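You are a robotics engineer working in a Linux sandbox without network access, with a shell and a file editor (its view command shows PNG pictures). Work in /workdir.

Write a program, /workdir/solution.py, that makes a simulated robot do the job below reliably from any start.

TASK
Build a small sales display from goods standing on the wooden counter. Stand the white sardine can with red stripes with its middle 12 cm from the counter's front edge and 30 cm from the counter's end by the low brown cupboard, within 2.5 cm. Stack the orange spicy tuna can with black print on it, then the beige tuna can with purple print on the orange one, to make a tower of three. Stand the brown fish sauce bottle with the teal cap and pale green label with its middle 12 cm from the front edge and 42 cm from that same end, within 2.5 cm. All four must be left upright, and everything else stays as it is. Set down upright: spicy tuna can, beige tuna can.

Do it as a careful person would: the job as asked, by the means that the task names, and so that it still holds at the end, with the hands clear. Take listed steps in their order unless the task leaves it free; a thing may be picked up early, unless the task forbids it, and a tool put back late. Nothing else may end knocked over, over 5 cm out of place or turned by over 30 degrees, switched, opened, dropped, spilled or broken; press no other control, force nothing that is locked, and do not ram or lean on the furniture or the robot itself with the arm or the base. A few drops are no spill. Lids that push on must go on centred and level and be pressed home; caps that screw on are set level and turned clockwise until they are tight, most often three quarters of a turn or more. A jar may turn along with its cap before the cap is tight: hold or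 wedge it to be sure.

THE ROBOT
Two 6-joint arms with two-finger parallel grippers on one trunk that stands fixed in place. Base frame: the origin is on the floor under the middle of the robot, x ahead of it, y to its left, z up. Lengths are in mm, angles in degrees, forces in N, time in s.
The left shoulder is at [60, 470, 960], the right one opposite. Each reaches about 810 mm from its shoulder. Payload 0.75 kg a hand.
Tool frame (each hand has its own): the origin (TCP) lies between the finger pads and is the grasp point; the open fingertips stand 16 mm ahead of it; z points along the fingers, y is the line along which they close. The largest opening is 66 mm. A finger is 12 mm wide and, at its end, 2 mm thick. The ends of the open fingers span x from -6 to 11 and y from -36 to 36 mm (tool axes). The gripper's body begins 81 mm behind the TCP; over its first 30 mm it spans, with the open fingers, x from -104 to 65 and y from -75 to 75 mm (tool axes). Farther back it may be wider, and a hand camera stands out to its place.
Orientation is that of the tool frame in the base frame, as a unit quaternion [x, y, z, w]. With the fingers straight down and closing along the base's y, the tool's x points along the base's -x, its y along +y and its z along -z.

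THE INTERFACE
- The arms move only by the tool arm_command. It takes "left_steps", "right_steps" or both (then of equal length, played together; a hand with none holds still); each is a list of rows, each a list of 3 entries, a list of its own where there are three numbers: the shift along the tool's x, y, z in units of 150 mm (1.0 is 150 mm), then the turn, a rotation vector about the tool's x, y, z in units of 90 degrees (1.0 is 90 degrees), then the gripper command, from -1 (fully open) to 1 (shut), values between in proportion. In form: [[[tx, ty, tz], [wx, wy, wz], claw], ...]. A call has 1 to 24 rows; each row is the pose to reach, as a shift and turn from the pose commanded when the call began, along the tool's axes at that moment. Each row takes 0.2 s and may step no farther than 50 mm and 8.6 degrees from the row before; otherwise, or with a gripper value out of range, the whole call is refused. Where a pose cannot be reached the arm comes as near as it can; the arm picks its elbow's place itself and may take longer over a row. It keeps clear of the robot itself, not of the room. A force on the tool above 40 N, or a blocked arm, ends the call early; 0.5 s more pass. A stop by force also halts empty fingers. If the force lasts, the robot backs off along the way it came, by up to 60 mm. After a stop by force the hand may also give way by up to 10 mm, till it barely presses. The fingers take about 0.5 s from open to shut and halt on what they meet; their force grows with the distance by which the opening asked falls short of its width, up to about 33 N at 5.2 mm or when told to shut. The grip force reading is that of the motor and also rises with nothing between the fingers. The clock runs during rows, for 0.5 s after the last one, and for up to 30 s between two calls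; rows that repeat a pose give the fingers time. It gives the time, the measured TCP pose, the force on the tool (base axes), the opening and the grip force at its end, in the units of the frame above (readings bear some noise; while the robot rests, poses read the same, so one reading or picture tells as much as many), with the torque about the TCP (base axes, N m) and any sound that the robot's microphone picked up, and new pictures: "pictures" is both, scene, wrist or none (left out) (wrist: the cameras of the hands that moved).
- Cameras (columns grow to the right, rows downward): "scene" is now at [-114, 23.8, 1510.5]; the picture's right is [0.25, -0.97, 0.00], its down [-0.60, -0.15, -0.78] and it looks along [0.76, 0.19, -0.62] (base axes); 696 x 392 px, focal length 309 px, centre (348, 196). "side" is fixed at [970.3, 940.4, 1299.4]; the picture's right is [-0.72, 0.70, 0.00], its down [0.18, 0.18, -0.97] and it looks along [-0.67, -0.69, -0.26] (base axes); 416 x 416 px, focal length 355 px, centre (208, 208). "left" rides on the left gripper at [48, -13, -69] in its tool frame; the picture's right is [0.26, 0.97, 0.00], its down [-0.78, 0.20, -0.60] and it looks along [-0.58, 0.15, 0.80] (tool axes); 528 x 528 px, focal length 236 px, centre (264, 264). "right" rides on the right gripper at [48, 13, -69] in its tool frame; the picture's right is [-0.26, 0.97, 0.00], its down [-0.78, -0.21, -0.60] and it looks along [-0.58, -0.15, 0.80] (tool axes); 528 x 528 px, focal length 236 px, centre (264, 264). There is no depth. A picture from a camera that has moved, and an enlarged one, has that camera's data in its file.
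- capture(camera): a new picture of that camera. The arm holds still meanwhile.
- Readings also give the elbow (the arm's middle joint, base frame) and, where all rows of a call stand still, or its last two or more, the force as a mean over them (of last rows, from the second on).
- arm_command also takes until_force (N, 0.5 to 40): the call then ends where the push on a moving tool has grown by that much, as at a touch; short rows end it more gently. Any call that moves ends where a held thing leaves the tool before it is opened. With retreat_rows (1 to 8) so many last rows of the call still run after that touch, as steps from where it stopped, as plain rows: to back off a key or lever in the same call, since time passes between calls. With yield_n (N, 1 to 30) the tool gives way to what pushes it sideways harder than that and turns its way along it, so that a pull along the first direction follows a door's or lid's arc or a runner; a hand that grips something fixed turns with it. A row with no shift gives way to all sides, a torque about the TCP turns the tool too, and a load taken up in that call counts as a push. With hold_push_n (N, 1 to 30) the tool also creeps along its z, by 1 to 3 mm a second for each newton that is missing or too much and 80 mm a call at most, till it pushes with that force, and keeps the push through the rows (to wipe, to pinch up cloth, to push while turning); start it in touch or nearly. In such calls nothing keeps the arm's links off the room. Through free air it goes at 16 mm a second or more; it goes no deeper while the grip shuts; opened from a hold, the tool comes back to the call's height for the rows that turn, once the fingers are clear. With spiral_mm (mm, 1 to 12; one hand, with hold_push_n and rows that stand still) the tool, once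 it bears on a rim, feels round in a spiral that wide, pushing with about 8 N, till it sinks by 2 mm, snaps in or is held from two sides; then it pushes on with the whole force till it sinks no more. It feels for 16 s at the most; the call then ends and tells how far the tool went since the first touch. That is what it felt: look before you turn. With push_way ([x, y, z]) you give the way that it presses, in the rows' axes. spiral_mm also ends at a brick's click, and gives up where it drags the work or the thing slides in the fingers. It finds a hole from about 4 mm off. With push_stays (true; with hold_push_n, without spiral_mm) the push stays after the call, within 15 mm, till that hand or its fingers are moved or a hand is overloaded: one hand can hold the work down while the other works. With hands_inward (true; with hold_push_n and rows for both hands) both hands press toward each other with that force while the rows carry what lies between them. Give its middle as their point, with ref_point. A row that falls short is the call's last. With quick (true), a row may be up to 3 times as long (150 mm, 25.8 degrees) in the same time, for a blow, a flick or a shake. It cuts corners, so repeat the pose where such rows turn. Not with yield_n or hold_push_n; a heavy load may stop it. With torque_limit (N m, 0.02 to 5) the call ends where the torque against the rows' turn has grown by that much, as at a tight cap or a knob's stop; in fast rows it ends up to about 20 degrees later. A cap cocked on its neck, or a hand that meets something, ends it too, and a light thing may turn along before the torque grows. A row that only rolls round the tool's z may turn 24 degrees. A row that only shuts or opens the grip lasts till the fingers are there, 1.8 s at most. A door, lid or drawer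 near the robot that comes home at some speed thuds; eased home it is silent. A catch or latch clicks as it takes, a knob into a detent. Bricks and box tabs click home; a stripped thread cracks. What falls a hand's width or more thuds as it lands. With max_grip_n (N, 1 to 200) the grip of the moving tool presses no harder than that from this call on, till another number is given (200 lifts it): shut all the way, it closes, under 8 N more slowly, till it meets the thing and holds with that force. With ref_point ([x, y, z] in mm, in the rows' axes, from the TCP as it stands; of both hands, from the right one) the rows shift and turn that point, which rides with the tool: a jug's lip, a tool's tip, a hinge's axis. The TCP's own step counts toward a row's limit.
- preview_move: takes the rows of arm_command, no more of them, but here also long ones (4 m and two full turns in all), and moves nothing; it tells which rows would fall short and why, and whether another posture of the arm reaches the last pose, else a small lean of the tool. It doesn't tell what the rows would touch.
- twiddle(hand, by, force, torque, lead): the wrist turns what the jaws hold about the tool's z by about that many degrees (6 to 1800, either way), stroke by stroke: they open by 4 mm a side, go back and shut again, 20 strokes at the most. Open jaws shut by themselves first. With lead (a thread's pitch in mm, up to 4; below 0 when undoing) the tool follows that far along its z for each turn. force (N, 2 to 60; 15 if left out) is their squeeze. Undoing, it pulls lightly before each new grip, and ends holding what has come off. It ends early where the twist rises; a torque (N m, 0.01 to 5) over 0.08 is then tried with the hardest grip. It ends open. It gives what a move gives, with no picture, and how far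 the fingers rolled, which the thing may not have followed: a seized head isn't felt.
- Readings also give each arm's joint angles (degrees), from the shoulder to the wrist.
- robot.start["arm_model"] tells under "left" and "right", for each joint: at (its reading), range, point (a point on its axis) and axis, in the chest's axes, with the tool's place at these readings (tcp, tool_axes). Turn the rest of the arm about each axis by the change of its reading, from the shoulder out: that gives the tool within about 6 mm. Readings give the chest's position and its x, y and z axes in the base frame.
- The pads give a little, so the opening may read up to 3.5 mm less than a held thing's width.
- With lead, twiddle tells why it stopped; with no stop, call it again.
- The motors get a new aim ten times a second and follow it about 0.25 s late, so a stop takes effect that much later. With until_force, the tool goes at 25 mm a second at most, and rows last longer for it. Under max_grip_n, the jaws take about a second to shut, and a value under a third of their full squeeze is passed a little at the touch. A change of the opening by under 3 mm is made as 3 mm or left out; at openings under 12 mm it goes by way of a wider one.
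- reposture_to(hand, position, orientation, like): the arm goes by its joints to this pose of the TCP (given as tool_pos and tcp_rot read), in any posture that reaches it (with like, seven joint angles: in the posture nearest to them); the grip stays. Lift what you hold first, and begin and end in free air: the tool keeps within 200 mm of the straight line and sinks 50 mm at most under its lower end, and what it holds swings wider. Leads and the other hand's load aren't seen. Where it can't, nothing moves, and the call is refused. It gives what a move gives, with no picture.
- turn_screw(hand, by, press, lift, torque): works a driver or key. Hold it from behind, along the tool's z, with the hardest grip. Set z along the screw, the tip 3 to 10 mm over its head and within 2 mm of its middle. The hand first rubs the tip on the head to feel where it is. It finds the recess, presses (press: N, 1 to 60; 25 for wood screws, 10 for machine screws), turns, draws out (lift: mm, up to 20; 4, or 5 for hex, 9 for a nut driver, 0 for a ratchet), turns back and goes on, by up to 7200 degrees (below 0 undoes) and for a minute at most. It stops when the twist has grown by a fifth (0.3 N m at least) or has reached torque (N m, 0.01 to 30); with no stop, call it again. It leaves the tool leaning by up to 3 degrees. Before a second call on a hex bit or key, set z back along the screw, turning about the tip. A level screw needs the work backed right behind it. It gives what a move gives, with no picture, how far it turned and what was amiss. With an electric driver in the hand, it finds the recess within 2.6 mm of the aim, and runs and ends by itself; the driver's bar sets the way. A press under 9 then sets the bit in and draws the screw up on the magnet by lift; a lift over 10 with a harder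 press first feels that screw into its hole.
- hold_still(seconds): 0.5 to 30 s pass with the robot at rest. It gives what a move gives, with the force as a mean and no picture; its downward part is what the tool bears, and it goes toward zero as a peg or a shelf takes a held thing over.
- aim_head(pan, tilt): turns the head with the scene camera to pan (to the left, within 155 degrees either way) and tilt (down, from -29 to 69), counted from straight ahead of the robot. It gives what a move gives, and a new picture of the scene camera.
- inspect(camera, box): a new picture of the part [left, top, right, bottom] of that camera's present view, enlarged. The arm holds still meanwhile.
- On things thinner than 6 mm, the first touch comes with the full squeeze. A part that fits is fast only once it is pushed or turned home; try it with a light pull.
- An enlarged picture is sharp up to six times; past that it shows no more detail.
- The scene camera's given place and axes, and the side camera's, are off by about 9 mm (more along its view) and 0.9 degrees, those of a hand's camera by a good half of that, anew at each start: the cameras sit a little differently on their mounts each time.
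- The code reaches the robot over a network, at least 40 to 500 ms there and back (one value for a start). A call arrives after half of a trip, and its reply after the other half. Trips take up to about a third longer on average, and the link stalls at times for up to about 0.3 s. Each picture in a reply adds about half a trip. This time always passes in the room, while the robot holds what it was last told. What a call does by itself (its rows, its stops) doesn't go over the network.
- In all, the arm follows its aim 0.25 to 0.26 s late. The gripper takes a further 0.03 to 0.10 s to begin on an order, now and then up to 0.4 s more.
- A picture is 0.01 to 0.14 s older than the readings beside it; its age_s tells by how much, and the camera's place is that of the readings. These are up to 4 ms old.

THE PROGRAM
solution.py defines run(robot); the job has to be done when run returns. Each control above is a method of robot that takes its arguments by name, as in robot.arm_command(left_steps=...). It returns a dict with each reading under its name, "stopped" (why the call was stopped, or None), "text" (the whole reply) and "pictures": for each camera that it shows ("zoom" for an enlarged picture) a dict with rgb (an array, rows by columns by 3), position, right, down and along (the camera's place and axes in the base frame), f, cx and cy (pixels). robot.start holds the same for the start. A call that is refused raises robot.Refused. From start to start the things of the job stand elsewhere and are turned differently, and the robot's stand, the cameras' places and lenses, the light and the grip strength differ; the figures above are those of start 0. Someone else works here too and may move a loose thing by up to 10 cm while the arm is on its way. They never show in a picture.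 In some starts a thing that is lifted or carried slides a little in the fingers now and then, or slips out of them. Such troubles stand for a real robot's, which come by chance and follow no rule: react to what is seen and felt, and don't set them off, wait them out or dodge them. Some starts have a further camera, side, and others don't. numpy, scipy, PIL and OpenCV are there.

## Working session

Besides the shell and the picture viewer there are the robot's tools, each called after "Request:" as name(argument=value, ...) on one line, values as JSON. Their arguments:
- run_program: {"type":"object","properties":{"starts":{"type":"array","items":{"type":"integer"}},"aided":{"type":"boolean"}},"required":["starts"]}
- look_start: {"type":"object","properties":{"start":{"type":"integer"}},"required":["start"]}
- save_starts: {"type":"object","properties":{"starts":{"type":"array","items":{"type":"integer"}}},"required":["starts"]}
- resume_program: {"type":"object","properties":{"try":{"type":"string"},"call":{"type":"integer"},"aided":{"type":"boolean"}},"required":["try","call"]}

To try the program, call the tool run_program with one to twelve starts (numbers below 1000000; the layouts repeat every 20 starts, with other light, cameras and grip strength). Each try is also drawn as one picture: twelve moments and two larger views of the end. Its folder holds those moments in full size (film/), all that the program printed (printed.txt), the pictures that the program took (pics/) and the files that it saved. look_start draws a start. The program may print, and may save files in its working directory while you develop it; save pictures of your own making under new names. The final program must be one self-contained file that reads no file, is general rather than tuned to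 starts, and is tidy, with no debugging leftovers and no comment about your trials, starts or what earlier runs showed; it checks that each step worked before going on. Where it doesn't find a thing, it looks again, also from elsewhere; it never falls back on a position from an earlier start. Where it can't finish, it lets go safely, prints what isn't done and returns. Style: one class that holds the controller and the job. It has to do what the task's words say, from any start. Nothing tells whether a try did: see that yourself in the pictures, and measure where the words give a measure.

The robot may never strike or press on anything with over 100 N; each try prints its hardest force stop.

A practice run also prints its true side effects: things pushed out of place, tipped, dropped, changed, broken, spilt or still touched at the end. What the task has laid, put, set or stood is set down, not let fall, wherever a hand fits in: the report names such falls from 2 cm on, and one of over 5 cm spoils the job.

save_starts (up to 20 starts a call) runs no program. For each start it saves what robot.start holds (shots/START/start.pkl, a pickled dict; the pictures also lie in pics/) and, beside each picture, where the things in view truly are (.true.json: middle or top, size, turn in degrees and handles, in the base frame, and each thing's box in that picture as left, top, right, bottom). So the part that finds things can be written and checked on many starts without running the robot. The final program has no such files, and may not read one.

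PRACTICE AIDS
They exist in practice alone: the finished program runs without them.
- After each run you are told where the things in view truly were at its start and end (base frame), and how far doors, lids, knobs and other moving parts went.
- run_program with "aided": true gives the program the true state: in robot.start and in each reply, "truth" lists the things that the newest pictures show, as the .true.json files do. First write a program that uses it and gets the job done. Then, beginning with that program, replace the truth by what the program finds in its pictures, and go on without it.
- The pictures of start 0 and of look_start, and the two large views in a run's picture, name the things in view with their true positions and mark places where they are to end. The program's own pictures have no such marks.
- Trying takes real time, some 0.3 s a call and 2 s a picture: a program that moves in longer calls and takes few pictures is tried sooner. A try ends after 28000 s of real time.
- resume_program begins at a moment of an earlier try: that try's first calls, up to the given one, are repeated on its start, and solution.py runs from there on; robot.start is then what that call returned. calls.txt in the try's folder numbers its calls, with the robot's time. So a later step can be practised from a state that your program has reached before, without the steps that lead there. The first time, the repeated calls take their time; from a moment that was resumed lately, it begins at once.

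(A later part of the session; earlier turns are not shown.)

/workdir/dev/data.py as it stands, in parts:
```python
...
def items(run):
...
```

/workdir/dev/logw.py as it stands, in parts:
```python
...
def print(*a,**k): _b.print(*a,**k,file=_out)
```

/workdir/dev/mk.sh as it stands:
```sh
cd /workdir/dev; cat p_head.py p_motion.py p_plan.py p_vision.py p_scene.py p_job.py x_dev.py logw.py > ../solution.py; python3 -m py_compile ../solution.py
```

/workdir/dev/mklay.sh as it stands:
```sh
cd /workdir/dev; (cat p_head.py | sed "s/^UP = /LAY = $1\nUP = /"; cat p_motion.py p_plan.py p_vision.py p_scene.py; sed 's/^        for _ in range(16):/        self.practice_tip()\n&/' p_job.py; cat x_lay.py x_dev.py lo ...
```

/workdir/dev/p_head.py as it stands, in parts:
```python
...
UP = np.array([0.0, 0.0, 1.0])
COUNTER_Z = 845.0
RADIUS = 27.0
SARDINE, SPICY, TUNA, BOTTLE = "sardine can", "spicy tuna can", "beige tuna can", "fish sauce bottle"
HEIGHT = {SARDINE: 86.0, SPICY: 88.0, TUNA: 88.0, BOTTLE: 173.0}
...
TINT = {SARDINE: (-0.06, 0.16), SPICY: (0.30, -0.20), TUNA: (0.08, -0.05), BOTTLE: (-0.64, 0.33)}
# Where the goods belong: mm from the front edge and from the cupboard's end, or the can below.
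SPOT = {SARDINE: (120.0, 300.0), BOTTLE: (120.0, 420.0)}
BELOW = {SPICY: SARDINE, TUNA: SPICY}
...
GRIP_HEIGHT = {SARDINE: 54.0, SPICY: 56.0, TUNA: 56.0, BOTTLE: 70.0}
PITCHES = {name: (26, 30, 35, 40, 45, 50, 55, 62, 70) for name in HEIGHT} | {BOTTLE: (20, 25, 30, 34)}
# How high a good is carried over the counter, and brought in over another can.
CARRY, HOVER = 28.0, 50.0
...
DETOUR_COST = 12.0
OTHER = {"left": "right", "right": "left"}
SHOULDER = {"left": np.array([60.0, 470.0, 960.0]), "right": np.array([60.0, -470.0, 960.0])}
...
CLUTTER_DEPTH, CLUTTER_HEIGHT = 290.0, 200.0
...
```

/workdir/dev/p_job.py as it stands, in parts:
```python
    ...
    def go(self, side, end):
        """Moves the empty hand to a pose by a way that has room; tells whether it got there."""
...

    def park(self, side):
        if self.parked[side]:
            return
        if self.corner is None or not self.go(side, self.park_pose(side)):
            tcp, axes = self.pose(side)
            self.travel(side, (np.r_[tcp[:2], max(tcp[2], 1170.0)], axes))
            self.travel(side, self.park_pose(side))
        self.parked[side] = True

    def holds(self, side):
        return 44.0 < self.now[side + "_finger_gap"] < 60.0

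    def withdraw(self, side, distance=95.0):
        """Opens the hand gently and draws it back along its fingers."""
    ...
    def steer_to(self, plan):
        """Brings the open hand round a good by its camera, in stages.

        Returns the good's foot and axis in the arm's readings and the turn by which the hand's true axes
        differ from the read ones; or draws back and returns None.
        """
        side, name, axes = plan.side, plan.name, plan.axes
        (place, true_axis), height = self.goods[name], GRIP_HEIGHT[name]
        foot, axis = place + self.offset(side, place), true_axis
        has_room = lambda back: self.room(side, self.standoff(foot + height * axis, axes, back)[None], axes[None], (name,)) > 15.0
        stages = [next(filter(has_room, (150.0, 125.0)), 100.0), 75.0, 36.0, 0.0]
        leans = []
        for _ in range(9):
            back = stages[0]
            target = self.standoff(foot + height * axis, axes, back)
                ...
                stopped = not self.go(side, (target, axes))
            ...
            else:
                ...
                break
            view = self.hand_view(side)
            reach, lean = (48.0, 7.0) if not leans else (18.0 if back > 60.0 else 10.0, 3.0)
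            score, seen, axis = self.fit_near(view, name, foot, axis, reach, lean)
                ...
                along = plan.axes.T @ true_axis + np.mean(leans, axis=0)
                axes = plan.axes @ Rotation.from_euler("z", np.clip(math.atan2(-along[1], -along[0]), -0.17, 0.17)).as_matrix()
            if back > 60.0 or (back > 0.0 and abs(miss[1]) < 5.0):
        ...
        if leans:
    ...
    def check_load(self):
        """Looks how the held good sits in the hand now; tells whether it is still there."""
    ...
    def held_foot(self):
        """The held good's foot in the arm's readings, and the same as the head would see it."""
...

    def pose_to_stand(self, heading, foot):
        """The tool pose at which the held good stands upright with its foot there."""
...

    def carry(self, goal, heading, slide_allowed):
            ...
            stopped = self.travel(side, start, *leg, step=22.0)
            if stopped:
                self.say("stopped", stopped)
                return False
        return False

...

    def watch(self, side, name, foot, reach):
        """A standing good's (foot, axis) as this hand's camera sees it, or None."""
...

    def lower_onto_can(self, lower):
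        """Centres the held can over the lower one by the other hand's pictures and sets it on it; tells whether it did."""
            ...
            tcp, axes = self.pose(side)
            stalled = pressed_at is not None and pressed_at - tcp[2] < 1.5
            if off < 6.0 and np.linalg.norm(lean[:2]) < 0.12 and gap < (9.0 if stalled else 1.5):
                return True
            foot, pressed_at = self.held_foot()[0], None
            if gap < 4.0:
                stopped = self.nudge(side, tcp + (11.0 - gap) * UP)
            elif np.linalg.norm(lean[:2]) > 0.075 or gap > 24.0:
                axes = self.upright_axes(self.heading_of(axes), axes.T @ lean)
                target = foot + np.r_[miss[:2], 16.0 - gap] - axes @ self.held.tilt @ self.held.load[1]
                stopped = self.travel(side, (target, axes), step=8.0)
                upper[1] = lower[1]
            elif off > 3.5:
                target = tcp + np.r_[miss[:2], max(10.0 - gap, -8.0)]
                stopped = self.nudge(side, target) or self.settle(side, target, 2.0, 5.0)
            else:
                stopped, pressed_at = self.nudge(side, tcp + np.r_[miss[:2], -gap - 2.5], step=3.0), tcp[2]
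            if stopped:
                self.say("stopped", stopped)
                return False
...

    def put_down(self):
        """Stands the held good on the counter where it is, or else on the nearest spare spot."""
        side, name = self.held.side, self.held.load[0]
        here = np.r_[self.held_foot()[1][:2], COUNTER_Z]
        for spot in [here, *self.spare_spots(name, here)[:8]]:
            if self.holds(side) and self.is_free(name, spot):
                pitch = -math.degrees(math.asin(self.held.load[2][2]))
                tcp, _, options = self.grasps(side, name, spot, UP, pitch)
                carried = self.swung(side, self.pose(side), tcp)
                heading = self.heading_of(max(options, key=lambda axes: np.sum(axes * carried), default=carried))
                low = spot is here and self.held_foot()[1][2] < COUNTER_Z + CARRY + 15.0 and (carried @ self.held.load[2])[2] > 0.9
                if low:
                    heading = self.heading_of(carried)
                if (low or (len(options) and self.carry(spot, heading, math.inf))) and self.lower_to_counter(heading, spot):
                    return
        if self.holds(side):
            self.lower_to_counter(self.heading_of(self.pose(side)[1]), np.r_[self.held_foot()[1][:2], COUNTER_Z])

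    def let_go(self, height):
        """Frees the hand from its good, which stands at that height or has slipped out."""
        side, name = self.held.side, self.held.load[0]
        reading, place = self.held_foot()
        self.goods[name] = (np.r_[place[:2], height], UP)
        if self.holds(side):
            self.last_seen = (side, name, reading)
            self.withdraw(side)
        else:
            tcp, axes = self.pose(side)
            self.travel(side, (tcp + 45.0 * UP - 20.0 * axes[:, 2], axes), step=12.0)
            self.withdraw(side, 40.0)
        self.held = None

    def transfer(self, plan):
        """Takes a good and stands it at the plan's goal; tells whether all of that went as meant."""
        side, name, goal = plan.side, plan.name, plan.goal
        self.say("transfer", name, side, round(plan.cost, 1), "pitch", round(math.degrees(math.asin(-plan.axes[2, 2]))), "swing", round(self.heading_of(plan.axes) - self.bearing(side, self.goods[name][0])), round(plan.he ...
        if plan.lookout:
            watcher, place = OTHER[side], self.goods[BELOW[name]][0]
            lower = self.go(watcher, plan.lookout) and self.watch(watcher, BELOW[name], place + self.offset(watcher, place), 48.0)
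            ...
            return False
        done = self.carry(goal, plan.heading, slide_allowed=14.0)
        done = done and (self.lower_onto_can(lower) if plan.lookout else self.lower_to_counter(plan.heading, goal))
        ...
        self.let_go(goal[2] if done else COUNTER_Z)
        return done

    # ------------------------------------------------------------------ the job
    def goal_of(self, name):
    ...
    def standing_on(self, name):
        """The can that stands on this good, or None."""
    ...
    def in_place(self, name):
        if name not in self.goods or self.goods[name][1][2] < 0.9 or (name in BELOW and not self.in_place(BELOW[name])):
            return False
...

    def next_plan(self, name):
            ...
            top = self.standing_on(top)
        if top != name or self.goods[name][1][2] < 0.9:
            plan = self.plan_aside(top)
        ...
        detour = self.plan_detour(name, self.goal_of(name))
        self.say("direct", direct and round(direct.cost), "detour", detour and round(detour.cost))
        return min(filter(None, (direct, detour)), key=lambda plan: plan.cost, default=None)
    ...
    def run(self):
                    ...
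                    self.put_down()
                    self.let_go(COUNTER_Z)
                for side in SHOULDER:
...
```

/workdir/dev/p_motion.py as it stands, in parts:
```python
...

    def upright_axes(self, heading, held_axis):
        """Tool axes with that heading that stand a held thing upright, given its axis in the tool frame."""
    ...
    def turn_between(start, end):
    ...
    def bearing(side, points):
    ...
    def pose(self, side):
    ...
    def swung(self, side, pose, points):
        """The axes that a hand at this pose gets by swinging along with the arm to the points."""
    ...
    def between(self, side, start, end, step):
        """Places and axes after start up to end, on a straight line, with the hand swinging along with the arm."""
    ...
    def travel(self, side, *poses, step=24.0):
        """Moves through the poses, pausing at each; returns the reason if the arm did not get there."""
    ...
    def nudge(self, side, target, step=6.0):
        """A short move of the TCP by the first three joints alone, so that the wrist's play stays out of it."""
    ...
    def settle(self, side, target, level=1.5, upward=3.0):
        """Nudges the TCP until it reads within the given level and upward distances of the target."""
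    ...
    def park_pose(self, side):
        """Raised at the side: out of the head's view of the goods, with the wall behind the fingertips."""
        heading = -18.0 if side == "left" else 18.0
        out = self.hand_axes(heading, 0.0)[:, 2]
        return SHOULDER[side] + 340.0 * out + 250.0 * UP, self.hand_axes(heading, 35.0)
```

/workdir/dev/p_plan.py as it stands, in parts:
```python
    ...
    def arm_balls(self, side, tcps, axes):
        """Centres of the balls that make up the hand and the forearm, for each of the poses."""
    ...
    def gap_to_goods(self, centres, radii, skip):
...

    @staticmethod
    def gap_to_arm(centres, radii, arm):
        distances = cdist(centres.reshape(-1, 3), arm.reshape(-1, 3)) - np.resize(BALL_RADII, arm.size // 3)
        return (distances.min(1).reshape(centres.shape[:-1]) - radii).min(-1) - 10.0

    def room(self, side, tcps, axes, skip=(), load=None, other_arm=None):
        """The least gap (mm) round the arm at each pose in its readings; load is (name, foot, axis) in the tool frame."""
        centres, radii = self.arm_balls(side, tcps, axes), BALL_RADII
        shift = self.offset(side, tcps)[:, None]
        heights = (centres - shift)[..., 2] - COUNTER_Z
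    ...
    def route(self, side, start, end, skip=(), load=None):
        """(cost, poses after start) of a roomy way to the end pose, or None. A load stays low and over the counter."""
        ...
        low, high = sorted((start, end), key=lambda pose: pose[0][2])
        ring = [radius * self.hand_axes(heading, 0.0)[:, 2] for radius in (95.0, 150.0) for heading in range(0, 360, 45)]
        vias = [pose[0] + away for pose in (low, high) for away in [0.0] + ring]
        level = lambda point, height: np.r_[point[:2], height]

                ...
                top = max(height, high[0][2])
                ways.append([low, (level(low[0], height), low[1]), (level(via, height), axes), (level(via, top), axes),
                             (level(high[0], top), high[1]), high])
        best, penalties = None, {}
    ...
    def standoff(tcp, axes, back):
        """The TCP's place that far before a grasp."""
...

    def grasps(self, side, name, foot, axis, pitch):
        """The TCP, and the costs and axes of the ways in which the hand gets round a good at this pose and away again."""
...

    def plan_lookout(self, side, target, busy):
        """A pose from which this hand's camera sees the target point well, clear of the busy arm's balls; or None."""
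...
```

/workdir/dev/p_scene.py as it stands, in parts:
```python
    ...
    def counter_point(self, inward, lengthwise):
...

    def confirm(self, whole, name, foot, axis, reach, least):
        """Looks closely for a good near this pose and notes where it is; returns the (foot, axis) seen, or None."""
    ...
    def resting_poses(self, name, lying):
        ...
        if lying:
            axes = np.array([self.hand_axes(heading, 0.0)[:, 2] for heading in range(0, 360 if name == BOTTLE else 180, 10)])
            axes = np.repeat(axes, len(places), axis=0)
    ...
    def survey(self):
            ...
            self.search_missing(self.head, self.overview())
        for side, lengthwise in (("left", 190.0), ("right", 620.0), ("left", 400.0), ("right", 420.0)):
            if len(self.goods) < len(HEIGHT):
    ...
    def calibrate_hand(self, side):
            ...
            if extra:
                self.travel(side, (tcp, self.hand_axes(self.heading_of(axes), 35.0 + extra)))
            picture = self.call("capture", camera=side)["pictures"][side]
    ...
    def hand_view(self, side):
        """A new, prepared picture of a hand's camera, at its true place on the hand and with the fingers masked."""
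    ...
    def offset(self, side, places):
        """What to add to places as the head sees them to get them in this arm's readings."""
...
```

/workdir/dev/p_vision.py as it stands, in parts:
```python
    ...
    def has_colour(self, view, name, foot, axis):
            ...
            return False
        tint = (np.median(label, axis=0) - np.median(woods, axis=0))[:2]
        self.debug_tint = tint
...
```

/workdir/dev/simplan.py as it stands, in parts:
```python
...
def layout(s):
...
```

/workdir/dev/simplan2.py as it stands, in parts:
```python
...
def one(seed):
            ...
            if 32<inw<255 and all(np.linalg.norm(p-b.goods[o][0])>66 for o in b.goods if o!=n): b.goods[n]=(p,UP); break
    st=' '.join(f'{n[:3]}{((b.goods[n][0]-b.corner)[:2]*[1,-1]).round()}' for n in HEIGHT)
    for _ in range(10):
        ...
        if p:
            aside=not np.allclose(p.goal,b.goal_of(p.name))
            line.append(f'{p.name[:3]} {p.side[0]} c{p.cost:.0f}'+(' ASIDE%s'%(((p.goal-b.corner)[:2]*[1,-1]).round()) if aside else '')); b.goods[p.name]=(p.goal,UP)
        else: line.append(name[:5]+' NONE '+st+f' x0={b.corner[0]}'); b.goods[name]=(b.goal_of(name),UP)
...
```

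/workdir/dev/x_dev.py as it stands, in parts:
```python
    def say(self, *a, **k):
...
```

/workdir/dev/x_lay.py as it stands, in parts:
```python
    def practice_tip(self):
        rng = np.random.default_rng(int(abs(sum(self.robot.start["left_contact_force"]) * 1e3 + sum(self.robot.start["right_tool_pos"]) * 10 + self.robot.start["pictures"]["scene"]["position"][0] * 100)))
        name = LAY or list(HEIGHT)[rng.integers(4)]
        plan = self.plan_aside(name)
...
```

```bash
cd /workdir/dev; cp p_*.py old2/; cat > ed.py <<'EOF'
def sub(f,a,b,c=1):
    s=open(f).read(); assert s.count(a)>=1,(f,a); open(f,'w').write(s.replace(a,b) if c==0 else s.replace(a,b,c))
def cut(f,a,b,new):
    s=open(f).read(); i=s.index(a); j=s.index(b,i) if b else len(s); open(f,'w').write(s[:i]+new+s[j:])
EOF
python3 - <<'EOF'
from ed import *
cut('p_motion.py','    def upright_axes','    @staticmethod\n    def turn_between','''    @staticmethod
    def level(heading):
        return np.array([math.cos(math.radians(heading)), math.sin(math.radians(heading)), 0.0])

    @staticmethod
    def heading_of(way):
        return math.degrees(math.atan2(way[1], way[0]))

''')
cut('p_motion.py','    @staticmethod\n    def hand_axes','    @staticmethod\n    def level','''    @staticmethod
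    def hand_axes(heading, pitch, roll=0.0):
        """Tool axes for fingers that point along heading, pitched down; with no roll they close level (degrees)."""
        return Rotation.from_euler("ZYZ", [heading, 90.0 + pitch, roll], degrees=True).as_matrix()

''')
sub('p_motion.py','''        out = self.hand_axes(heading, 0.0)[:, 2]
        return SHOULDER[side] + 340.0 * out + 250.0 * UP''','''        return SHOULDER[side] + 340.0 * self.level(heading) + 250.0 * UP''')
sub('p_plan.py','radius * self.hand_axes(heading, 0.0)[:, 2] for','radius * self.level(heading) for')
sub('p_plan.py','level = lambda point, height:','raised = lambda point, height:')
sub('p_plan.py','''(level(low[0], height), low[1]), (level(via, height), axes), (level(via, top), axes),
                             (level(high[0], top), high[1])''','''(raised(low[0], height), low[1]), (raised(via, height), axes), (raised(via, top), axes),
                             (raised(high[0], top), high[1])''')
cut('p_plan.py','    def grasps(','    def plan_lookout','''    def grasps(self, side, name, pose, grip):
        """The TCP, and the costs and axes of the ways in which the hand gets round a good at this pose and away again.

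        grip is the hand's pitch and roll, as they are while the good is upright.
        """
        foot, axis = pose
        tcp = foot + GRIP_HEIGHT[name] * axis + self.offset(side, foot)
        swings = np.arange(-105.0, 106.0, 15.0) if axis[2] > 0.7 else np.zeros(1)
        headings = swings + (self.bearing(side, tcp) if axis[2] > 0.7 else self.heading_of(axis))
        turns = Rotation.from_rotvec(np.outer(headings, UP), degrees=True).as_matrix()
        axes = self.turn_between(UP, axis) @ turns @ self.hand_axes(0.0, *grip)
        tcps = [self.standoff(tcp, axes, back) for back in (-4.0, 30.0, 60.0, 95.0)]
        tcps.append(np.tile(tcp + 40.0 * UP, (len(axes), 1)))
        gaps = self.room(side, np.vstack(tcps), np.vstack([axes] * len(tcps)), (name,)).reshape(len(tcps), -1).min(0)
        costs = np.abs(swings) / 9 + np.maximum(0.0, 26.0 - gaps) ** 2 / 6
        return tcp, costs[gaps > 8.0], axes[gaps > 8.0]

    def is_free(self, name, pose):
        """Whether a good can rest at this pose without touching other things."""
        centres = pose[0] + np.arange(45.0 * pose[1][2], HEIGHT[name], 20.0)[:, None] * pose[1]
        depth = np.max((centres - self.corner) @ self.inward)
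        return self.gap_to_goods(centres, RADIUS, (name,)) > 12.0 and depth < CLUTTER_DEPTH - RADIUS

    def grasp_pairs(self, name, goal):
        """(cost, side, tool pose to take a good, tool pose to leave it at the goal pose), cheapest first."""
        if not self.is_free(name, goal):
            return []
        liked, grips = STANDING_GRIPS[name] if goal[1][2] > 0.7 else LYING_GRIPS
        pairs = []
        for side, grip in itertools.product(SHOULDER, grips):
            tcp, take_costs, takes = self.grasps(side, name, self.goods[name], grip)
            put_tcp, put_costs, puts = self.grasps(side, name, goal, grip) if len(takes) else (tcp, [], [])
            for take_cost, take in zip(take_costs, takes):
                carried = self.swung(side, (tcp, take), put_tcp)
                take_cost += abs(grip[0] - liked) / 4
                take_cost += 8.0 * sum(failed.name == name and failed.take[:, 2] @ take[:, 2] > 0.97 for failed in self.failures)
                for put_cost, put in zip(put_costs, puts):
                    twist = math.acos(min(1.0, max(-1.0, (np.sum(carried * put) - 1) / 2)))
                    pairs.append((take_cost + put_cost + 2.5 * twist, side, (tcp, take), (put_tcp, put)))
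        return sorted(pairs, key=lambda pair: pair[0])

    @staticmethod
    def clearance(goal):
        """How high over its goal pose a good arrives."""
        return HOVER if goal[0][2] > COUNTER_Z + 60.0 else CARRY

    @staticmethod
    def lift_height(name, axis):
        """How far the TCP rises from a grasp, so that the good clears the counter once it is upright."""
        return CARRY + (GRIP_HEIGHT[name] - RADIUS) * (1.0 - axis[2])

    def plan_transfer(self, name, goal):
        """The best plan that brings a good to the goal pose, or None.

        A plan names the arm, the tool axes to take the good and to put it down with and,
        for stacking, the pose from which the other hand watches.
        """
        axis, stacking, best = self.goods[name][1], self.clearance(goal) == HOVER, None
        for cost, side, (tcp, take), (put_tcp, put) in self.grasp_pairs(name, goal)[:12]:
            if best and cost > best.cost:
                break
            start, end = (tcp + self.lift_height(name, axis) * UP, take), (put_tcp + self.clearance(goal) * UP, put)
            carry = self.route(side, start, end, (name,), (name, -GRIP_HEIGHT[name] * take.T @ axis, take.T @ axis))
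            if carry is None:
                continue
            lookout = None
            if stacking:
                way = [(self.standoff(tcp, take, 150.0), take), (tcp, take), start, *carry[1], (put_tcp, put)]
                busy = np.vstack([self.arm_balls(side, *self.between(side, a, b, 60.0)) for a, b in zip(way, way[1:])])
                lookout = self.plan_lookout(OTHER[side], goal[0], busy)
            cost += carry[0] / 150.0
            if (lookout or not stacking) and (best is None or cost < best.cost):
                best = SimpleNamespace(cost=cost, name=name, goal=goal, side=side, take=take, put=put, lookout=lookout)
        return best

    def spare_poses(self, name, near):
        """Upright poses on the counter, nearest first, that keep a good from the others, the tower's place and its own."""
        spots = self.counter_point(*np.array(list(itertools.product((75.0, 130.0, 185.0), np.arange(70.0, 850.0, 55.0)))).T)
        taken = [foot + share * HEIGHT[other] * axis for other, (foot, axis) in self.goods.items() if other != name
                 for share in (0.0, 1.0)] + [self.counter_point(*SPOT[other]) for other in SPOT if other in (SARDINE, name)]
        spots = spots[cdist(spots[:, :2], np.array(taken)[:, :2]).min(1) > 100.0]
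        return [(spot, UP) for spot in sorted(spots, key=lambda spot: np.linalg.norm(spot - near))]

    def plan_aside(self, name):
        """A plan that stands a good on a spare spot nearby, or None."""
        plans = (self.plan_transfer(name, pose) for pose in self.spare_poses(name, self.goods[name][0])[:10])
        return min(itertools.islice(filter(None, plans), 4), key=lambda plan: plan.cost, default=None)

    def plan_detour(self, name, goal):
        """A plan that first moves this good or one in its way to a spare spot, with the cost of both moves; or None."""
        def after(other, stop, planner):
            pose, self.goods[other] = self.goods[other], stop
            result = planner(name, goal)
            self.goods[other] = pose
            return result

        options, plans = [], []
        for other, (foot, axis) in list(self.goods.items()):
            if self.standing_on(other) or (other != BOTTLE and self.in_place(other)):
                continue
            stops = self.spare_poses(other, foot)[:40 if other == name else 16]
            if axis[2] < 0.7:
                ways = [self.level(heading) for heading in range(0, 360, 45)]
                stops += [(spot + RADIUS * UP - 44.0 * way, way) for spot, _ in stops[:16] for way in ways]
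            for stop in stops:
                second = after(other, stop, self.grasp_pairs)
                first = second and self.grasp_pairs(other, stop)
                if first:
                    options.append((first[0][0] + second[0][0] + np.linalg.norm(stop[0] - foot) / 100, other, stop))
        for _, other, stop in sorted(options, key=lambda option: option[0])[:24]:
            second = len(plans) < 5 and after(other, stop, self.plan_transfer)
            first = second and self.plan_transfer(other, stop)
            if first:
                first.cost += second.cost + DETOUR_COST
                plans.append(first)
        return min(plans, key=lambda plan: plan.cost, default=None)

''')
cut('p_head.py','PITCHES =','# How high','''# The hand's pitch that suits best, and all pitches and rolls, for a good that is to stand and for one that is to lie.
CAN_GRIPS = (50, [(pitch, 0) for pitch in (26, 30, 35, 40, 45, 50, 55, 62, 70)])
STANDING_GRIPS = {SARDINE: CAN_GRIPS, SPICY: CAN_GRIPS, TUNA: CAN_GRIPS, BOTTLE: (30, [(pitch, 0) for pitch in (20, 25, 30, 34)])}
LYING_GRIPS = (0, list(itertools.product((-45, -30, -15, 0, 15, 30), (0, 180))))
''')
sub('p_head.py','''# Where the goods belong''','''# A label that faces up gets less of the light that the wood throws back.
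LYING_TINT = np.array([-0.14, 0.16])
# Where the goods belong''')
sub('p_vision.py','tint = (np.median(label, axis=0) - np.median(woods, axis=0))[:2]','tint = (np.median(label, axis=0) - np.median(woods, axis=0))[:2] - (axis[2] < 0.7) * LYING_TINT')
# scene
cut('p_scene.py','    @staticmethod\n    def at_rest','    def confirm','''    def resting_axis(self, axis):
        return UP if axis[2] > 0.7 else self.level(self.heading_of(axis))

    def at_rest(self, view, foot, axis):
        """A seen pose, slid along the line of sight till it lies on the counter or stands on it or on cans."""
        middle, axis = foot + 44.0 * axis, self.resting_axis(axis)
        height = 44.0 + 87.0 * np.clip(round((foot[2] - COUNTER_Z) / 87.0), 0, 2) if axis[2] else RADIUS
        sight = middle - view["position"]
        return middle + sight * (COUNTER_Z + height - middle[2]) / sight[2] - 44.0 * axis, axis

''')
sub('p_scene.py','[self.hand_axes(heading, 0.0)[:, 2] for heading in range(0, 360 if','[self.level(heading) for heading in range(0, 360 if')
sub('p_scene.py','self.heading_of(axes), 35.0 + extra','self.heading_of(axes[:, 2]), 35.0 + extra')
cut('p_scene.py','        for side, lengthwise in (("left", 190.0)','            view = self.hand_view(side)\n            fits','''        for side, heading in (("left", -40.0), ("right", 40.0), ("right", 15.0), ("left", -62.0), ("right", 62.0)):
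            if len(self.goods) < len(HEIGHT):
                self.search_by_hand(side, SHOULDER[side] + 450.0 * self.level(heading) + 205.0 * UP)

    def search_by_hand(self, side, tcp):
        """Searches for the missing goods from above, with the known ones as landmarks for the camera's place."""
        if self.go(side, (tcp, self.hand_axes(self.bearing(side, tcp), 76.0))):
''')
# job
cut('p_job.py','    def park(','    def holds','''    def park(self, side):
        if not self.parked[side] and (self.corner is None or not self.go(side, self.park_pose(side))):
            tcp, axes = self.pose(side)
            self.travel(side, (np.r_[tcp[:2], max(tcp[2], 1170.0 if self.goods else 1070.0)], axes), self.park_pose(side))
        self.parked[side] = True

''')
sub('p_job.py','plan.axes','plan.take',0)
sub('p_job.py','math.atan2(-along[1], -along[0])','math.atan(along[1] / along[0])')
cut('p_job.py','    def pose_to_stand','    def watch','''    def below_load(self):
        """The pose in which the held good would rest on the counter right under it."""
        axis = self.resting_axis(self.pose(self.held.side)[1] @ self.held.load[2])
        return np.r_[self.held_foot()[1][:2], COUNTER_Z + RADIUS * (1.0 - axis[2])], axis

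    def pose_over(self, goal, height, axes):
        """The tool pose, with about these axes, that holds the good that high over its goal pose."""
        (_, foot, axis), tilt = self.held.load, self.held.tilt
        axes = self.turn_between(axes @ tilt @ axis, goal[1]) @ axes
        return goal[0] + self.offset(self.held.side, goal[0]) + height * UP - axes @ tilt @ foot, axes

    def carry(self, goal, put, slide_allowed):
        """Brings the held good over its goal pose, looking at it on the way; tells whether it got there."""
        side, arrived = self.held.side, False
        for _ in range(5):
            if not self.check_load():
                return False
            if arrived:
                return True
            name, foot, axis = self.held.load
            if -foot @ axis > GRIP_HEIGHT[name] + slide_allowed:
                return False
            tcp, axes = self.pose(side)
            start = (tcp + max(0.0, COUNTER_Z + CARRY - self.held_foot()[1][2]) * UP, axes)
            way = self.route(side, start, self.pose_over(goal, self.clearance(goal), put), load=self.held.load)
            self.say("carry", way and (round(way[0]), np.array([p[0] for p in way[1]]).round().tolist()))
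            if way is None:
                return False
            leg = list(itertools.takewhile(lambda pose: pose[0][2] < start[0][2] + 40.0, way[1]))
            if not leg or np.linalg.norm(leg[-1][0] - start[0]) < 50.0:
                leg = way[1]
            arrived = len(leg) == len(way[1])
            stopped = self.travel(side, start, *leg, step=22.0)
            if stopped:
                self.say("stopped", stopped)
                return False
        return False

    def lower_to_counter(self, goal):
        """Sets the held good down at its goal pose on the counter, feeling for it; tells whether it rests there."""
        side = self.held.side
        end = self.pose_over(goal, 14.0, self.pose(side)[1])
        if self.travel(side, end, step=8.0) or self.settle(side, end[0], 2.5, 9.0):
            return False
        stalls = 0
        for _ in range(10):
            before = self.pose(side)[0]
            stopped = self.nudge(side, np.r_[end[0][:2], before[2] - 7.0], step=3.5)
            self.say("lower", self.held_foot()[1] - goal[0], self.now[side + "_contact_force"], stopped)
            if stopped or not self.holds(side):
                break
            stalls = stalls + 1 if before[2] - self.pose(side)[0][2] < 2.0 else 0
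            if stalls > (0 if self.held_foot()[1][2] < goal[0][2] + 6.0 else 1):
                break
        return self.holds(side)

''')
cut('p_job.py','            stalled = pressed_at is not None','            if stopped:\n                self.say("stopped", stopped)\n                return False\n            upper[0]','''            stalled = pressed_at is not None and pressed_at - tcp[2] < 1.5
            centred = off < 6.0 and np.linalg.norm(lean[:2]) < 0.12
            if centred and gap < (9.0 if stalled else 0.5):
                return True
            foot, pressed_at = self.held_foot()[0], None
            if gap < 5.0 and not centred:
                stopped = self.nudge(side, tcp + (12.0 - gap) * UP)
            elif gap > 24.0 or (gap > 5.0 and np.linalg.norm(lean[:2]) > 0.075):
                axes = self.turn_between(lean, UP) @ axes
                target = foot + np.r_[miss[:2], 16.0 - gap] - axes @ self.held.tilt @ self.held.load[1]
                stopped = self.travel(side, (target, axes), step=8.0)
                upper[1] = lower[1]
            elif gap > 5.0 and off > 3.5:
                target = tcp + np.r_[miss[:2], max(10.0 - gap, -8.0)]
                stopped = self.nudge(side, target) or self.settle(side, target, 2.0, 5.0)
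            else:
                stopped, pressed_at = self.nudge(side, tcp + np.r_[miss[:2], min(-gap - 2.5, -5.0)], step=3.0), tcp[2]
''')
cut('p_job.py','    def put_down','        if plan.lookout:\n            watcher','''    def put_down(self):
        """Sets the held good down on the counter where it is, or else on the nearest spare spot."""
        side, (name, _, axis) = self.held.side, self.held.load
        here = self.below_load()
        if self.held_foot()[1][2] > here[0][2] + CARRY + 15.0 or not self.is_free(name, here):
            for goal in [(np.r_[here[0][:2], COUNTER_Z], UP), *self.spare_poses(name, here[0])[:8]]:
                tcp, _, options = self.grasps(side, name, goal, (-math.degrees(math.asin(axis[2])), 0.0))
                carried = self.swung(side, self.pose(side), tcp)
                put = max(options, key=lambda axes: np.sum(axes * carried), default=None)
                if put is not None and self.is_free(name, goal) and self.carry(goal, put, math.inf):
                    break
        if self.holds(side):
            self.lower_to_counter(self.below_load())

    def let_go(self, height=0.0):
        """Frees the hand from its good, which rests that high over the counter or has slipped out."""
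        side, name = self.held.side, self.held.load[0]
        foot, axis = self.below_load()
        self.goods[name] = (foot + height * UP, axis)
        if self.holds(side):
            self.last_seen = (side, name, self.held_foot()[0])
            self.withdraw(side)
        else:
            tcp, axes = self.pose(side)
            self.travel(side, (tcp + 45.0 * UP - 20.0 * axes[:, 2], axes), step=12.0)
            self.withdraw(side, 40.0)
        self.held = None

    def transfer(self, plan):
        """Takes a good and brings it to the plan's goal; tells whether all of that went as meant."""
        side, name, goal = plan.side, plan.name, plan.goal
        self.say("transfer", name, side, round(plan.cost, 1), "pitch", round(math.degrees(math.asin(-plan.take[:, 2] @ self.goods[name][1]))), "swing", round(self.heading_of(plan.take[:, 2]) - self.bearing(side, self.goods[name][0])), round(self.heading_of(plan.put[:, 2]) - self.bearing(side, goal[0])), "to", (goal[0] - self.corner) @ np.array([self.inward, self.lengthwise, UP]).T, goal[1])
''')
cut('p_job.py','        done = self.carry(goal, plan.heading','        return done\n','''        done = self.carry(goal, plan.put, slide_allowed=14.0)
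        done = done and (self.lower_onto_can(lower) if plan.lookout else self.lower_to_counter(goal))
        self.say("done", done, self.now[side + "_finger_gap"])
        if not done:
            self.put_down()
        self.let_go(goal[0][2] - COUNTER_Z if done and plan.lookout else 0.0)
''')
cut('p_job.py','        if top != name or self.goods[name][1][2] < 0.9:','        self.say("direct"','''        if top != name:
            return self.plan_aside(top)
        if self.goods[name][1][2] > 0.7:
            goal = (self.goal_of(name), UP)
            direct = self.plan_transfer(name, goal)
        else:
            goal = self.spare_poses(name, self.counter_point(*SPOT[BOTTLE]))[0]
            direct = self.plan_aside(name)
        if direct and direct.cost < DETOUR_COST + 20.0:
            return direct
        detour = self.plan_detour(name, goal)
''')
sub('p_job.py','self.let_go(COUNTER_Z)','self.let_go()')
sub('p_job.py','self.goods[name][1][2] < 0.9 or','self.goods[name][1][2] < 0.7 or')
sub('x_lay.py','plan.heading','plan.put')
sub('simplan2.py','''not np.allclose(p.goal,b.goal_of(p.name))''','''p.name in BELOW and BELOW[p.name] not in b.goods or not np.allclose(p.goal[0],b.goal_of(p.name))''')
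sub('simplan2.py','''(((p.goal-b.corner)[:2]*[1,-1]).round()) if aside else '')); b.goods[p.name]=(p.goal,UP)''','''(((p.goal[0]-b.corner)[:2]*[1,-1]).round())+('LY' if p.goal[1][2]<.5 else '') if aside else '')); b.goods[p.name]=p.goal''')
sub('simplan2.py','''    st=' '.join''','''    if seed>=1000:
        b=layout(s); k=rng.integers(4); n=list(HEIGHT)[k]
        for o in list(HEIGHT)[:k]: b.goods[o]=(b.goal_of(o),UP)
        for _ in range(200):
            ax=b.level(rng.uniform(0,360)); mid=(b.goods[n][0] if rng.random()<.5 else b.counter_point(120.,300.))+np.r_[rng.normal(0,70,2),27]
            if 30<(mid-b.corner)@b.inward and b.is_free(n,(mid-44*ax,ax)): b.goods[n]=(mid-44*ax,ax); line.append(f'LYING {n[:3]} {b.heading_of(ax):.0f}'); break
    st=' '.join''')
EOF
python3 - <<'EOF'
import numpy as np, math
from scipy.spatial.transform import Rotation
h,p=37,41
a,pp=math.radians(h),math.radians(p)
z=np.array([math.cos(a)*math.cos(pp),math.sin(a)*math.cos(pp),-math.sin(pp)]); y=np.array([-math.sin(a),math.cos(a),0]); print(np.abs(np.column_stack([np.cross(y,z),y,z])-Rotation.from_euler("ZYZ",[h,90+p,0],degrees=True).as_matrix()).max())
EOF
grep -n "heading" p_job.py | cut -c1-120; sh mk.sh; export OMP_NUM_THREADS=1 OPENBLAS_NUM_THREADS=1; time timeout 570 python3 simplan2.py 1000 1060 > /tmp/sp.txt; cut -c1-210 /tmp/sp.txt
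```

```text
1.1102230246251565e-16
269:        self.say("transfer", name, side, round(plan.cost, 1), "pitch", round(math.degrees(math.asin(-plan.take[:, 2]
1000 LYING spi -135 | spi l c96 ASIDE[161.  94.]LY | spi l c22 ASIDE[130. 125.] | spi l c7 | bei r c20 | fis r c5 18s
1001 LYING bei 91 | beige NONE sar[120. 300.] spi[120. 300.] bei[253. 452.] fis[ 80. 572.] x0=325.0 | fis r c5 3s
1002 LYING sar 145 | sar l c23 ASIDE[185. 400.] | sar r c4 | spi l c8 | fis r c35 ASIDE[130. 730.] | bei r c18 | fis r c5 9s
1003 LYING spi 57 | spi l c22 ASIDE[75. 70.] | spi l c7 | bei r c12 | fis r c4 1s
1004 LYING sar -63 | sar l c92 ASIDE[119. 400.]LY | sar r c22 ASIDE[130. 400.] | sar r c1 | spi l c8 | fis r c38 ASIDE[130. 730.] | bei r c21 | fis r c6 24s
1005 LYING sar -17 | sar r c110 ASIDE[185. 686.]LY | sar r c23 ASIDE[185. 730.] | sar r c22 | spi l c7 | bei r c15 | fis r c6 30s
1006 LYING spi 176 | spi l c22 ASIDE[ 75. 455.] | spi l c6 | bei r c20 | fis r c5 2s
1007 LYING spi 128 | spi l c24 ASIDE[ 75. 180.] | spi l c7 | bei r c31 | fis r c4 2s
1008 LYING spi -56 | spi l c95 ASIDE[106.  94.]LY | spi l c22 ASIDE[ 75. 125.] | spi l c7 | bei r c15 | fis r c5 22s
1009 LYING bei 98 | beige NONE sar[120. 300.] spi[120. 300.] bei[185. 562.] fis[ 88. 556.] x0=325.0 | fis r c4 4s
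1010 LYING spi 157 | spi l c24 ASIDE[185. 180.] | spi l c6 | fis r c34 ASIDE[130. 675.] | bei r c18 | fis r c5 12s
1011 LYING spi 133 | spi l c93 ASIDE[161. 101.]LY | spi l c24 ASIDE[130.  70.] | spi l c8 | bei r c16 | fis r c5 19s
1012 LYING bei -129 | bei l c26 ASIDE[ 75. 180.] | bei l c15 | fis r c5 5s
1013 LYING bei -103 | beige NONE sar[120. 300.] spi[120. 300.] bei[207. 296.] fis[207. 598.] x0=375.0 | fis r c5 4s
1014 LYING fis -136 | fis r c41 ASIDE[185. 510.] | fis r c4 12s
1015 LYING spi -101 | spi l c108 ASIDE[106.  94.]LY | spi l c22 ASIDE[ 75. 125.] | spi l c7 | bei r c15 | fis r c5 22s
1016 LYING fis -159 | fis r c25 ASIDE[185. 510.] | fis r c4 0s
1017 LYING bei 25 | bei r c95 ASIDE[ 75. 741.]LY | bei r c22 ASIDE[ 75. 785.] | bei r c19 | fis r c5 15s
1018 LYING spi -126 | spicy NONE sar[120. 300.] spi[192. 321.] bei[206. 439.] fis[116. 594.] x0=325.0 | bei r c20 | fis r c5 5s
1019 LYING spi 25 | spi l c105 ASIDE[ 44. 211.]LY | spi l c22 ASIDE[ 75. 180.] | spi l c7 | bei r c20 | fis r c5 14s
1020 LYING spi -28 | spi r c86 ASIDE[ 75. 741.]LY | spi r c22 ASIDE[ 75. 785.] | spi r c12 | bei r c20 | fis r c5 13s
1021 LYING bei 175 | bei r c26 ASIDE[185. 400.] | bei r c18 | fis r c5 6s
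1022 LYING fis -37 | fis r c25 ASIDE[ 75. 510.] | fis r c4 0s
1023 LYING sar -80 | sar l c151 ASIDE[216.  94.]LY | sar l c39 ASIDE[185.  70.] | sar l c3 | spi l c7 | bei r c12 | fis r c4 18s
1024 LYING fis 83 | fis l c24 ASIDE[ 75. 180.] | fis l c64 ASIDE[185. 180.] | fis l c32 ASIDE[ 75. 510.] | fis r c4 102s
1025 LYING bei -75 | bei r c88 ASIDE[ 44. 369.]LY | bei r c22 ASIDE[ 75. 400.] | bei r c14 | fis r c6 6s
1026 LYING spi 149 | spi l c24 ASIDE[ 75. 180.] | spi l c7 | bei r c20 | fis r c5 2s
1027 LYING spi 78 | spi l c22 ASIDE[130. 125.] | spi l c7 | bei r c31 | fis r c4 2s
1028 LYING fis 88 | fis r c76 ASIDE[130. 664.]LY | fis r c23 ASIDE[130. 620.] | fis r c5 5s
1029 LYING bei 50 | bei l c22 ASIDE[ 75. 180.] | bei l c14 | fis r c4 3s
1030 LYING spi 153 | spi l c111 ASIDE[106. 486.]LY | spi l c23 ASIDE[ 75. 455.] | spi l c7 | fis r c34 ASIDE[130. 675.] | bei r c18 | fis r c5 18s
1031 LYING sar 3 | sar l c113 ASIDE[185. 224.]LY | sar l c23 ASIDE[185.  70.] | sar l c5 | spi r c6 | bei r c16 | fis r c5 9s
1032 LYING sar -98 | sardi NONE sar[241. 197.] spi[ 58. 134.] bei[182. 572.] fis[ 75. 580.] x0=275.0 | spi l c8 | fis r c35 ASIDE[185. 730.] | bei r c18 | fis r c6 14s
1033 LYING bei 135 | beige NONE sar[120. 300.] spi[120. 300.] bei[225. 500.] fis[207. 598.] x0=375.0 | fis r c5 4s
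1034 LYING sar -48 | sar l c85 ASIDE[130.  26.]LY | sar l c29 ASIDE[185.  70.] | sar l c7 | spi l c8 | bei r c51 | fis r c4 25s
1035 LYING fis 114 | fis r c23 ASIDE[ 75. 565.] | fis r c4 0s
1036 LYING sar 87 | sar l c117 ASIDE[185. 169.]LY | sar l c24 ASIDE[185.  70.] | sar l c9 | spi l c8 | fis r c29 ASIDE[130. 675.] | bei r c13 | fis r c5 29s
1037 LYING fis 115 | fis r c23 ASIDE[ 75. 675.] | fis r c5 1s
1038 LYING bei -49 | beige NONE sar[120. 300.] spi[120. 300.] bei[186. 438.] fis[116. 594.] x0=325.0 | fis r c5 4s
1039 LYING bei 120 | bei l c23 ASIDE[130. 125.] | bei l c14 | fis r c5 1s
1040 LYING fis -177 | fis r c25 ASIDE[130. 620.] | fis r c5 1s
1041 LYING fis -40 | fis l c119 ASIDE[ 31. 125.]LY | fis l c41 ASIDE[ 75. 125.] | fish  NONE sar[120. 300.] spi[120. 300.] bei[120. 300.] fis[111.  50.] x0=325.0 298s
1042 LYING bei -159 | fis r c40 ASIDE[130. 620.] | bei r c24 ASIDE[130. 400.] | bei r c17 | fis r c5 7s
1043 LYING spi -95 | spi l c103 ASIDE[106. 149.]LY | spi l c34 ASIDE[ 75. 180.] | spi l c7 | bei r c12 | fis r c4 38s
1044 LYING bei 143 | fis r c38 ASIDE[ 75. 675.] | bei r c24 ASIDE[185. 510.] | bei r c23 | fis r c5 11s
1045 LYING spi 166 | spi l c24 ASIDE[130. 125.] | spi l c7 | bei r c15 | fis r c6 2s
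1046 LYING sar 113 | sar l c32 ASIDE[185.  70.] | sar l c6 | spi l c8 | bei r c20 | fis r c5 15s
1047 LYING sar 138 | sar l c95 ASIDE[185. 444.]LY | sar l c22 ASIDE[130. 455.] | sar l c9 | spi l c7 | bei r c31 | fis r c4 7s
1048 LYING sar 60 | sar l c30 ASIDE[ 75. 400.] | sar r c1 | spi l c7 | bei r c15 | fis r c5 2s
1049 LYING spi -132 | spi l c22 ASIDE[130. 125.] | spi l c7 | fis r c34 ASIDE[185. 675.] | bei r c18 | fis r c5 9s
1050 LYING spi -59 | spi l c30 ASIDE[130. 125.] | spi l c7 | fis r c34 ASIDE[130. 675.] | bei r c18 | fis r c5 9s
1051 LYING bei -77 | beige NONE sar[120. 300.] spi[120. 300.] bei[209. 374.] fis[169. 607.] x0=225.0 | fis r c5 4s
1052 LYING bei 152 | fis r c39 ASIDE[130. 675.] | bei r c23 ASIDE[130. 510.] | bei r c31 ASIDE[ 75. 455.] | bei l c17 | fis r c5 33s
1053 LYING bei 56 | bei r c84 ASIDE[ 75. 719.]LY | bei r c25 ASIDE[ 75. 675.] | bei r c33 ASIDE[ 75. 455.] | bei l c19 | fis r c5 16s
1054 LYING fis -168 | fis r c25 ASIDE[130. 565.] | fis r c4 0s
1055 LYING spi 13 | spi l c25 ASIDE[ 75. 125.] | spi l c7 | bei r c15 | fis r c5 2s
1056 LYING spi 144 | spi l c129 ASIDE[119. 400.]LY | spi r c25 ASIDE[ 75. 400.] | spi r c11 | fis r c29 ASIDE[130. 675.] | bei r c13 | fis r c5 20s
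1057 LYING fis -42 | fis r c76 ASIDE[ 44. 534.]LY | fis r c23 ASIDE[ 75. 565.] | fis r c4 4s
1058 LYING spi 53 | spi l c22 ASIDE[130. 125.] | spi l c7 | bei r c20 | fis r c5 1s
1059 LYING bei -175 | beige NONE sar[120. 300.] spi[120. 300.] bei[230. 394.] fis[150. 589.] x0=325.0 | fis r c5 4s
real	8m51.238s
user	15m59.026s
sys	0m0.398s
```

```bash
cd /workdir/dev; sed -i 's/name = LAY or list(HEIGHT)\[rng.integers(4)\]/name = list(HEIGHT)[rng.integers(4)]; name = BOTTLE if self.corner[0] < 300 else name/' x_lay.py; sh mklay.sh None
```

```text
(no output)
```

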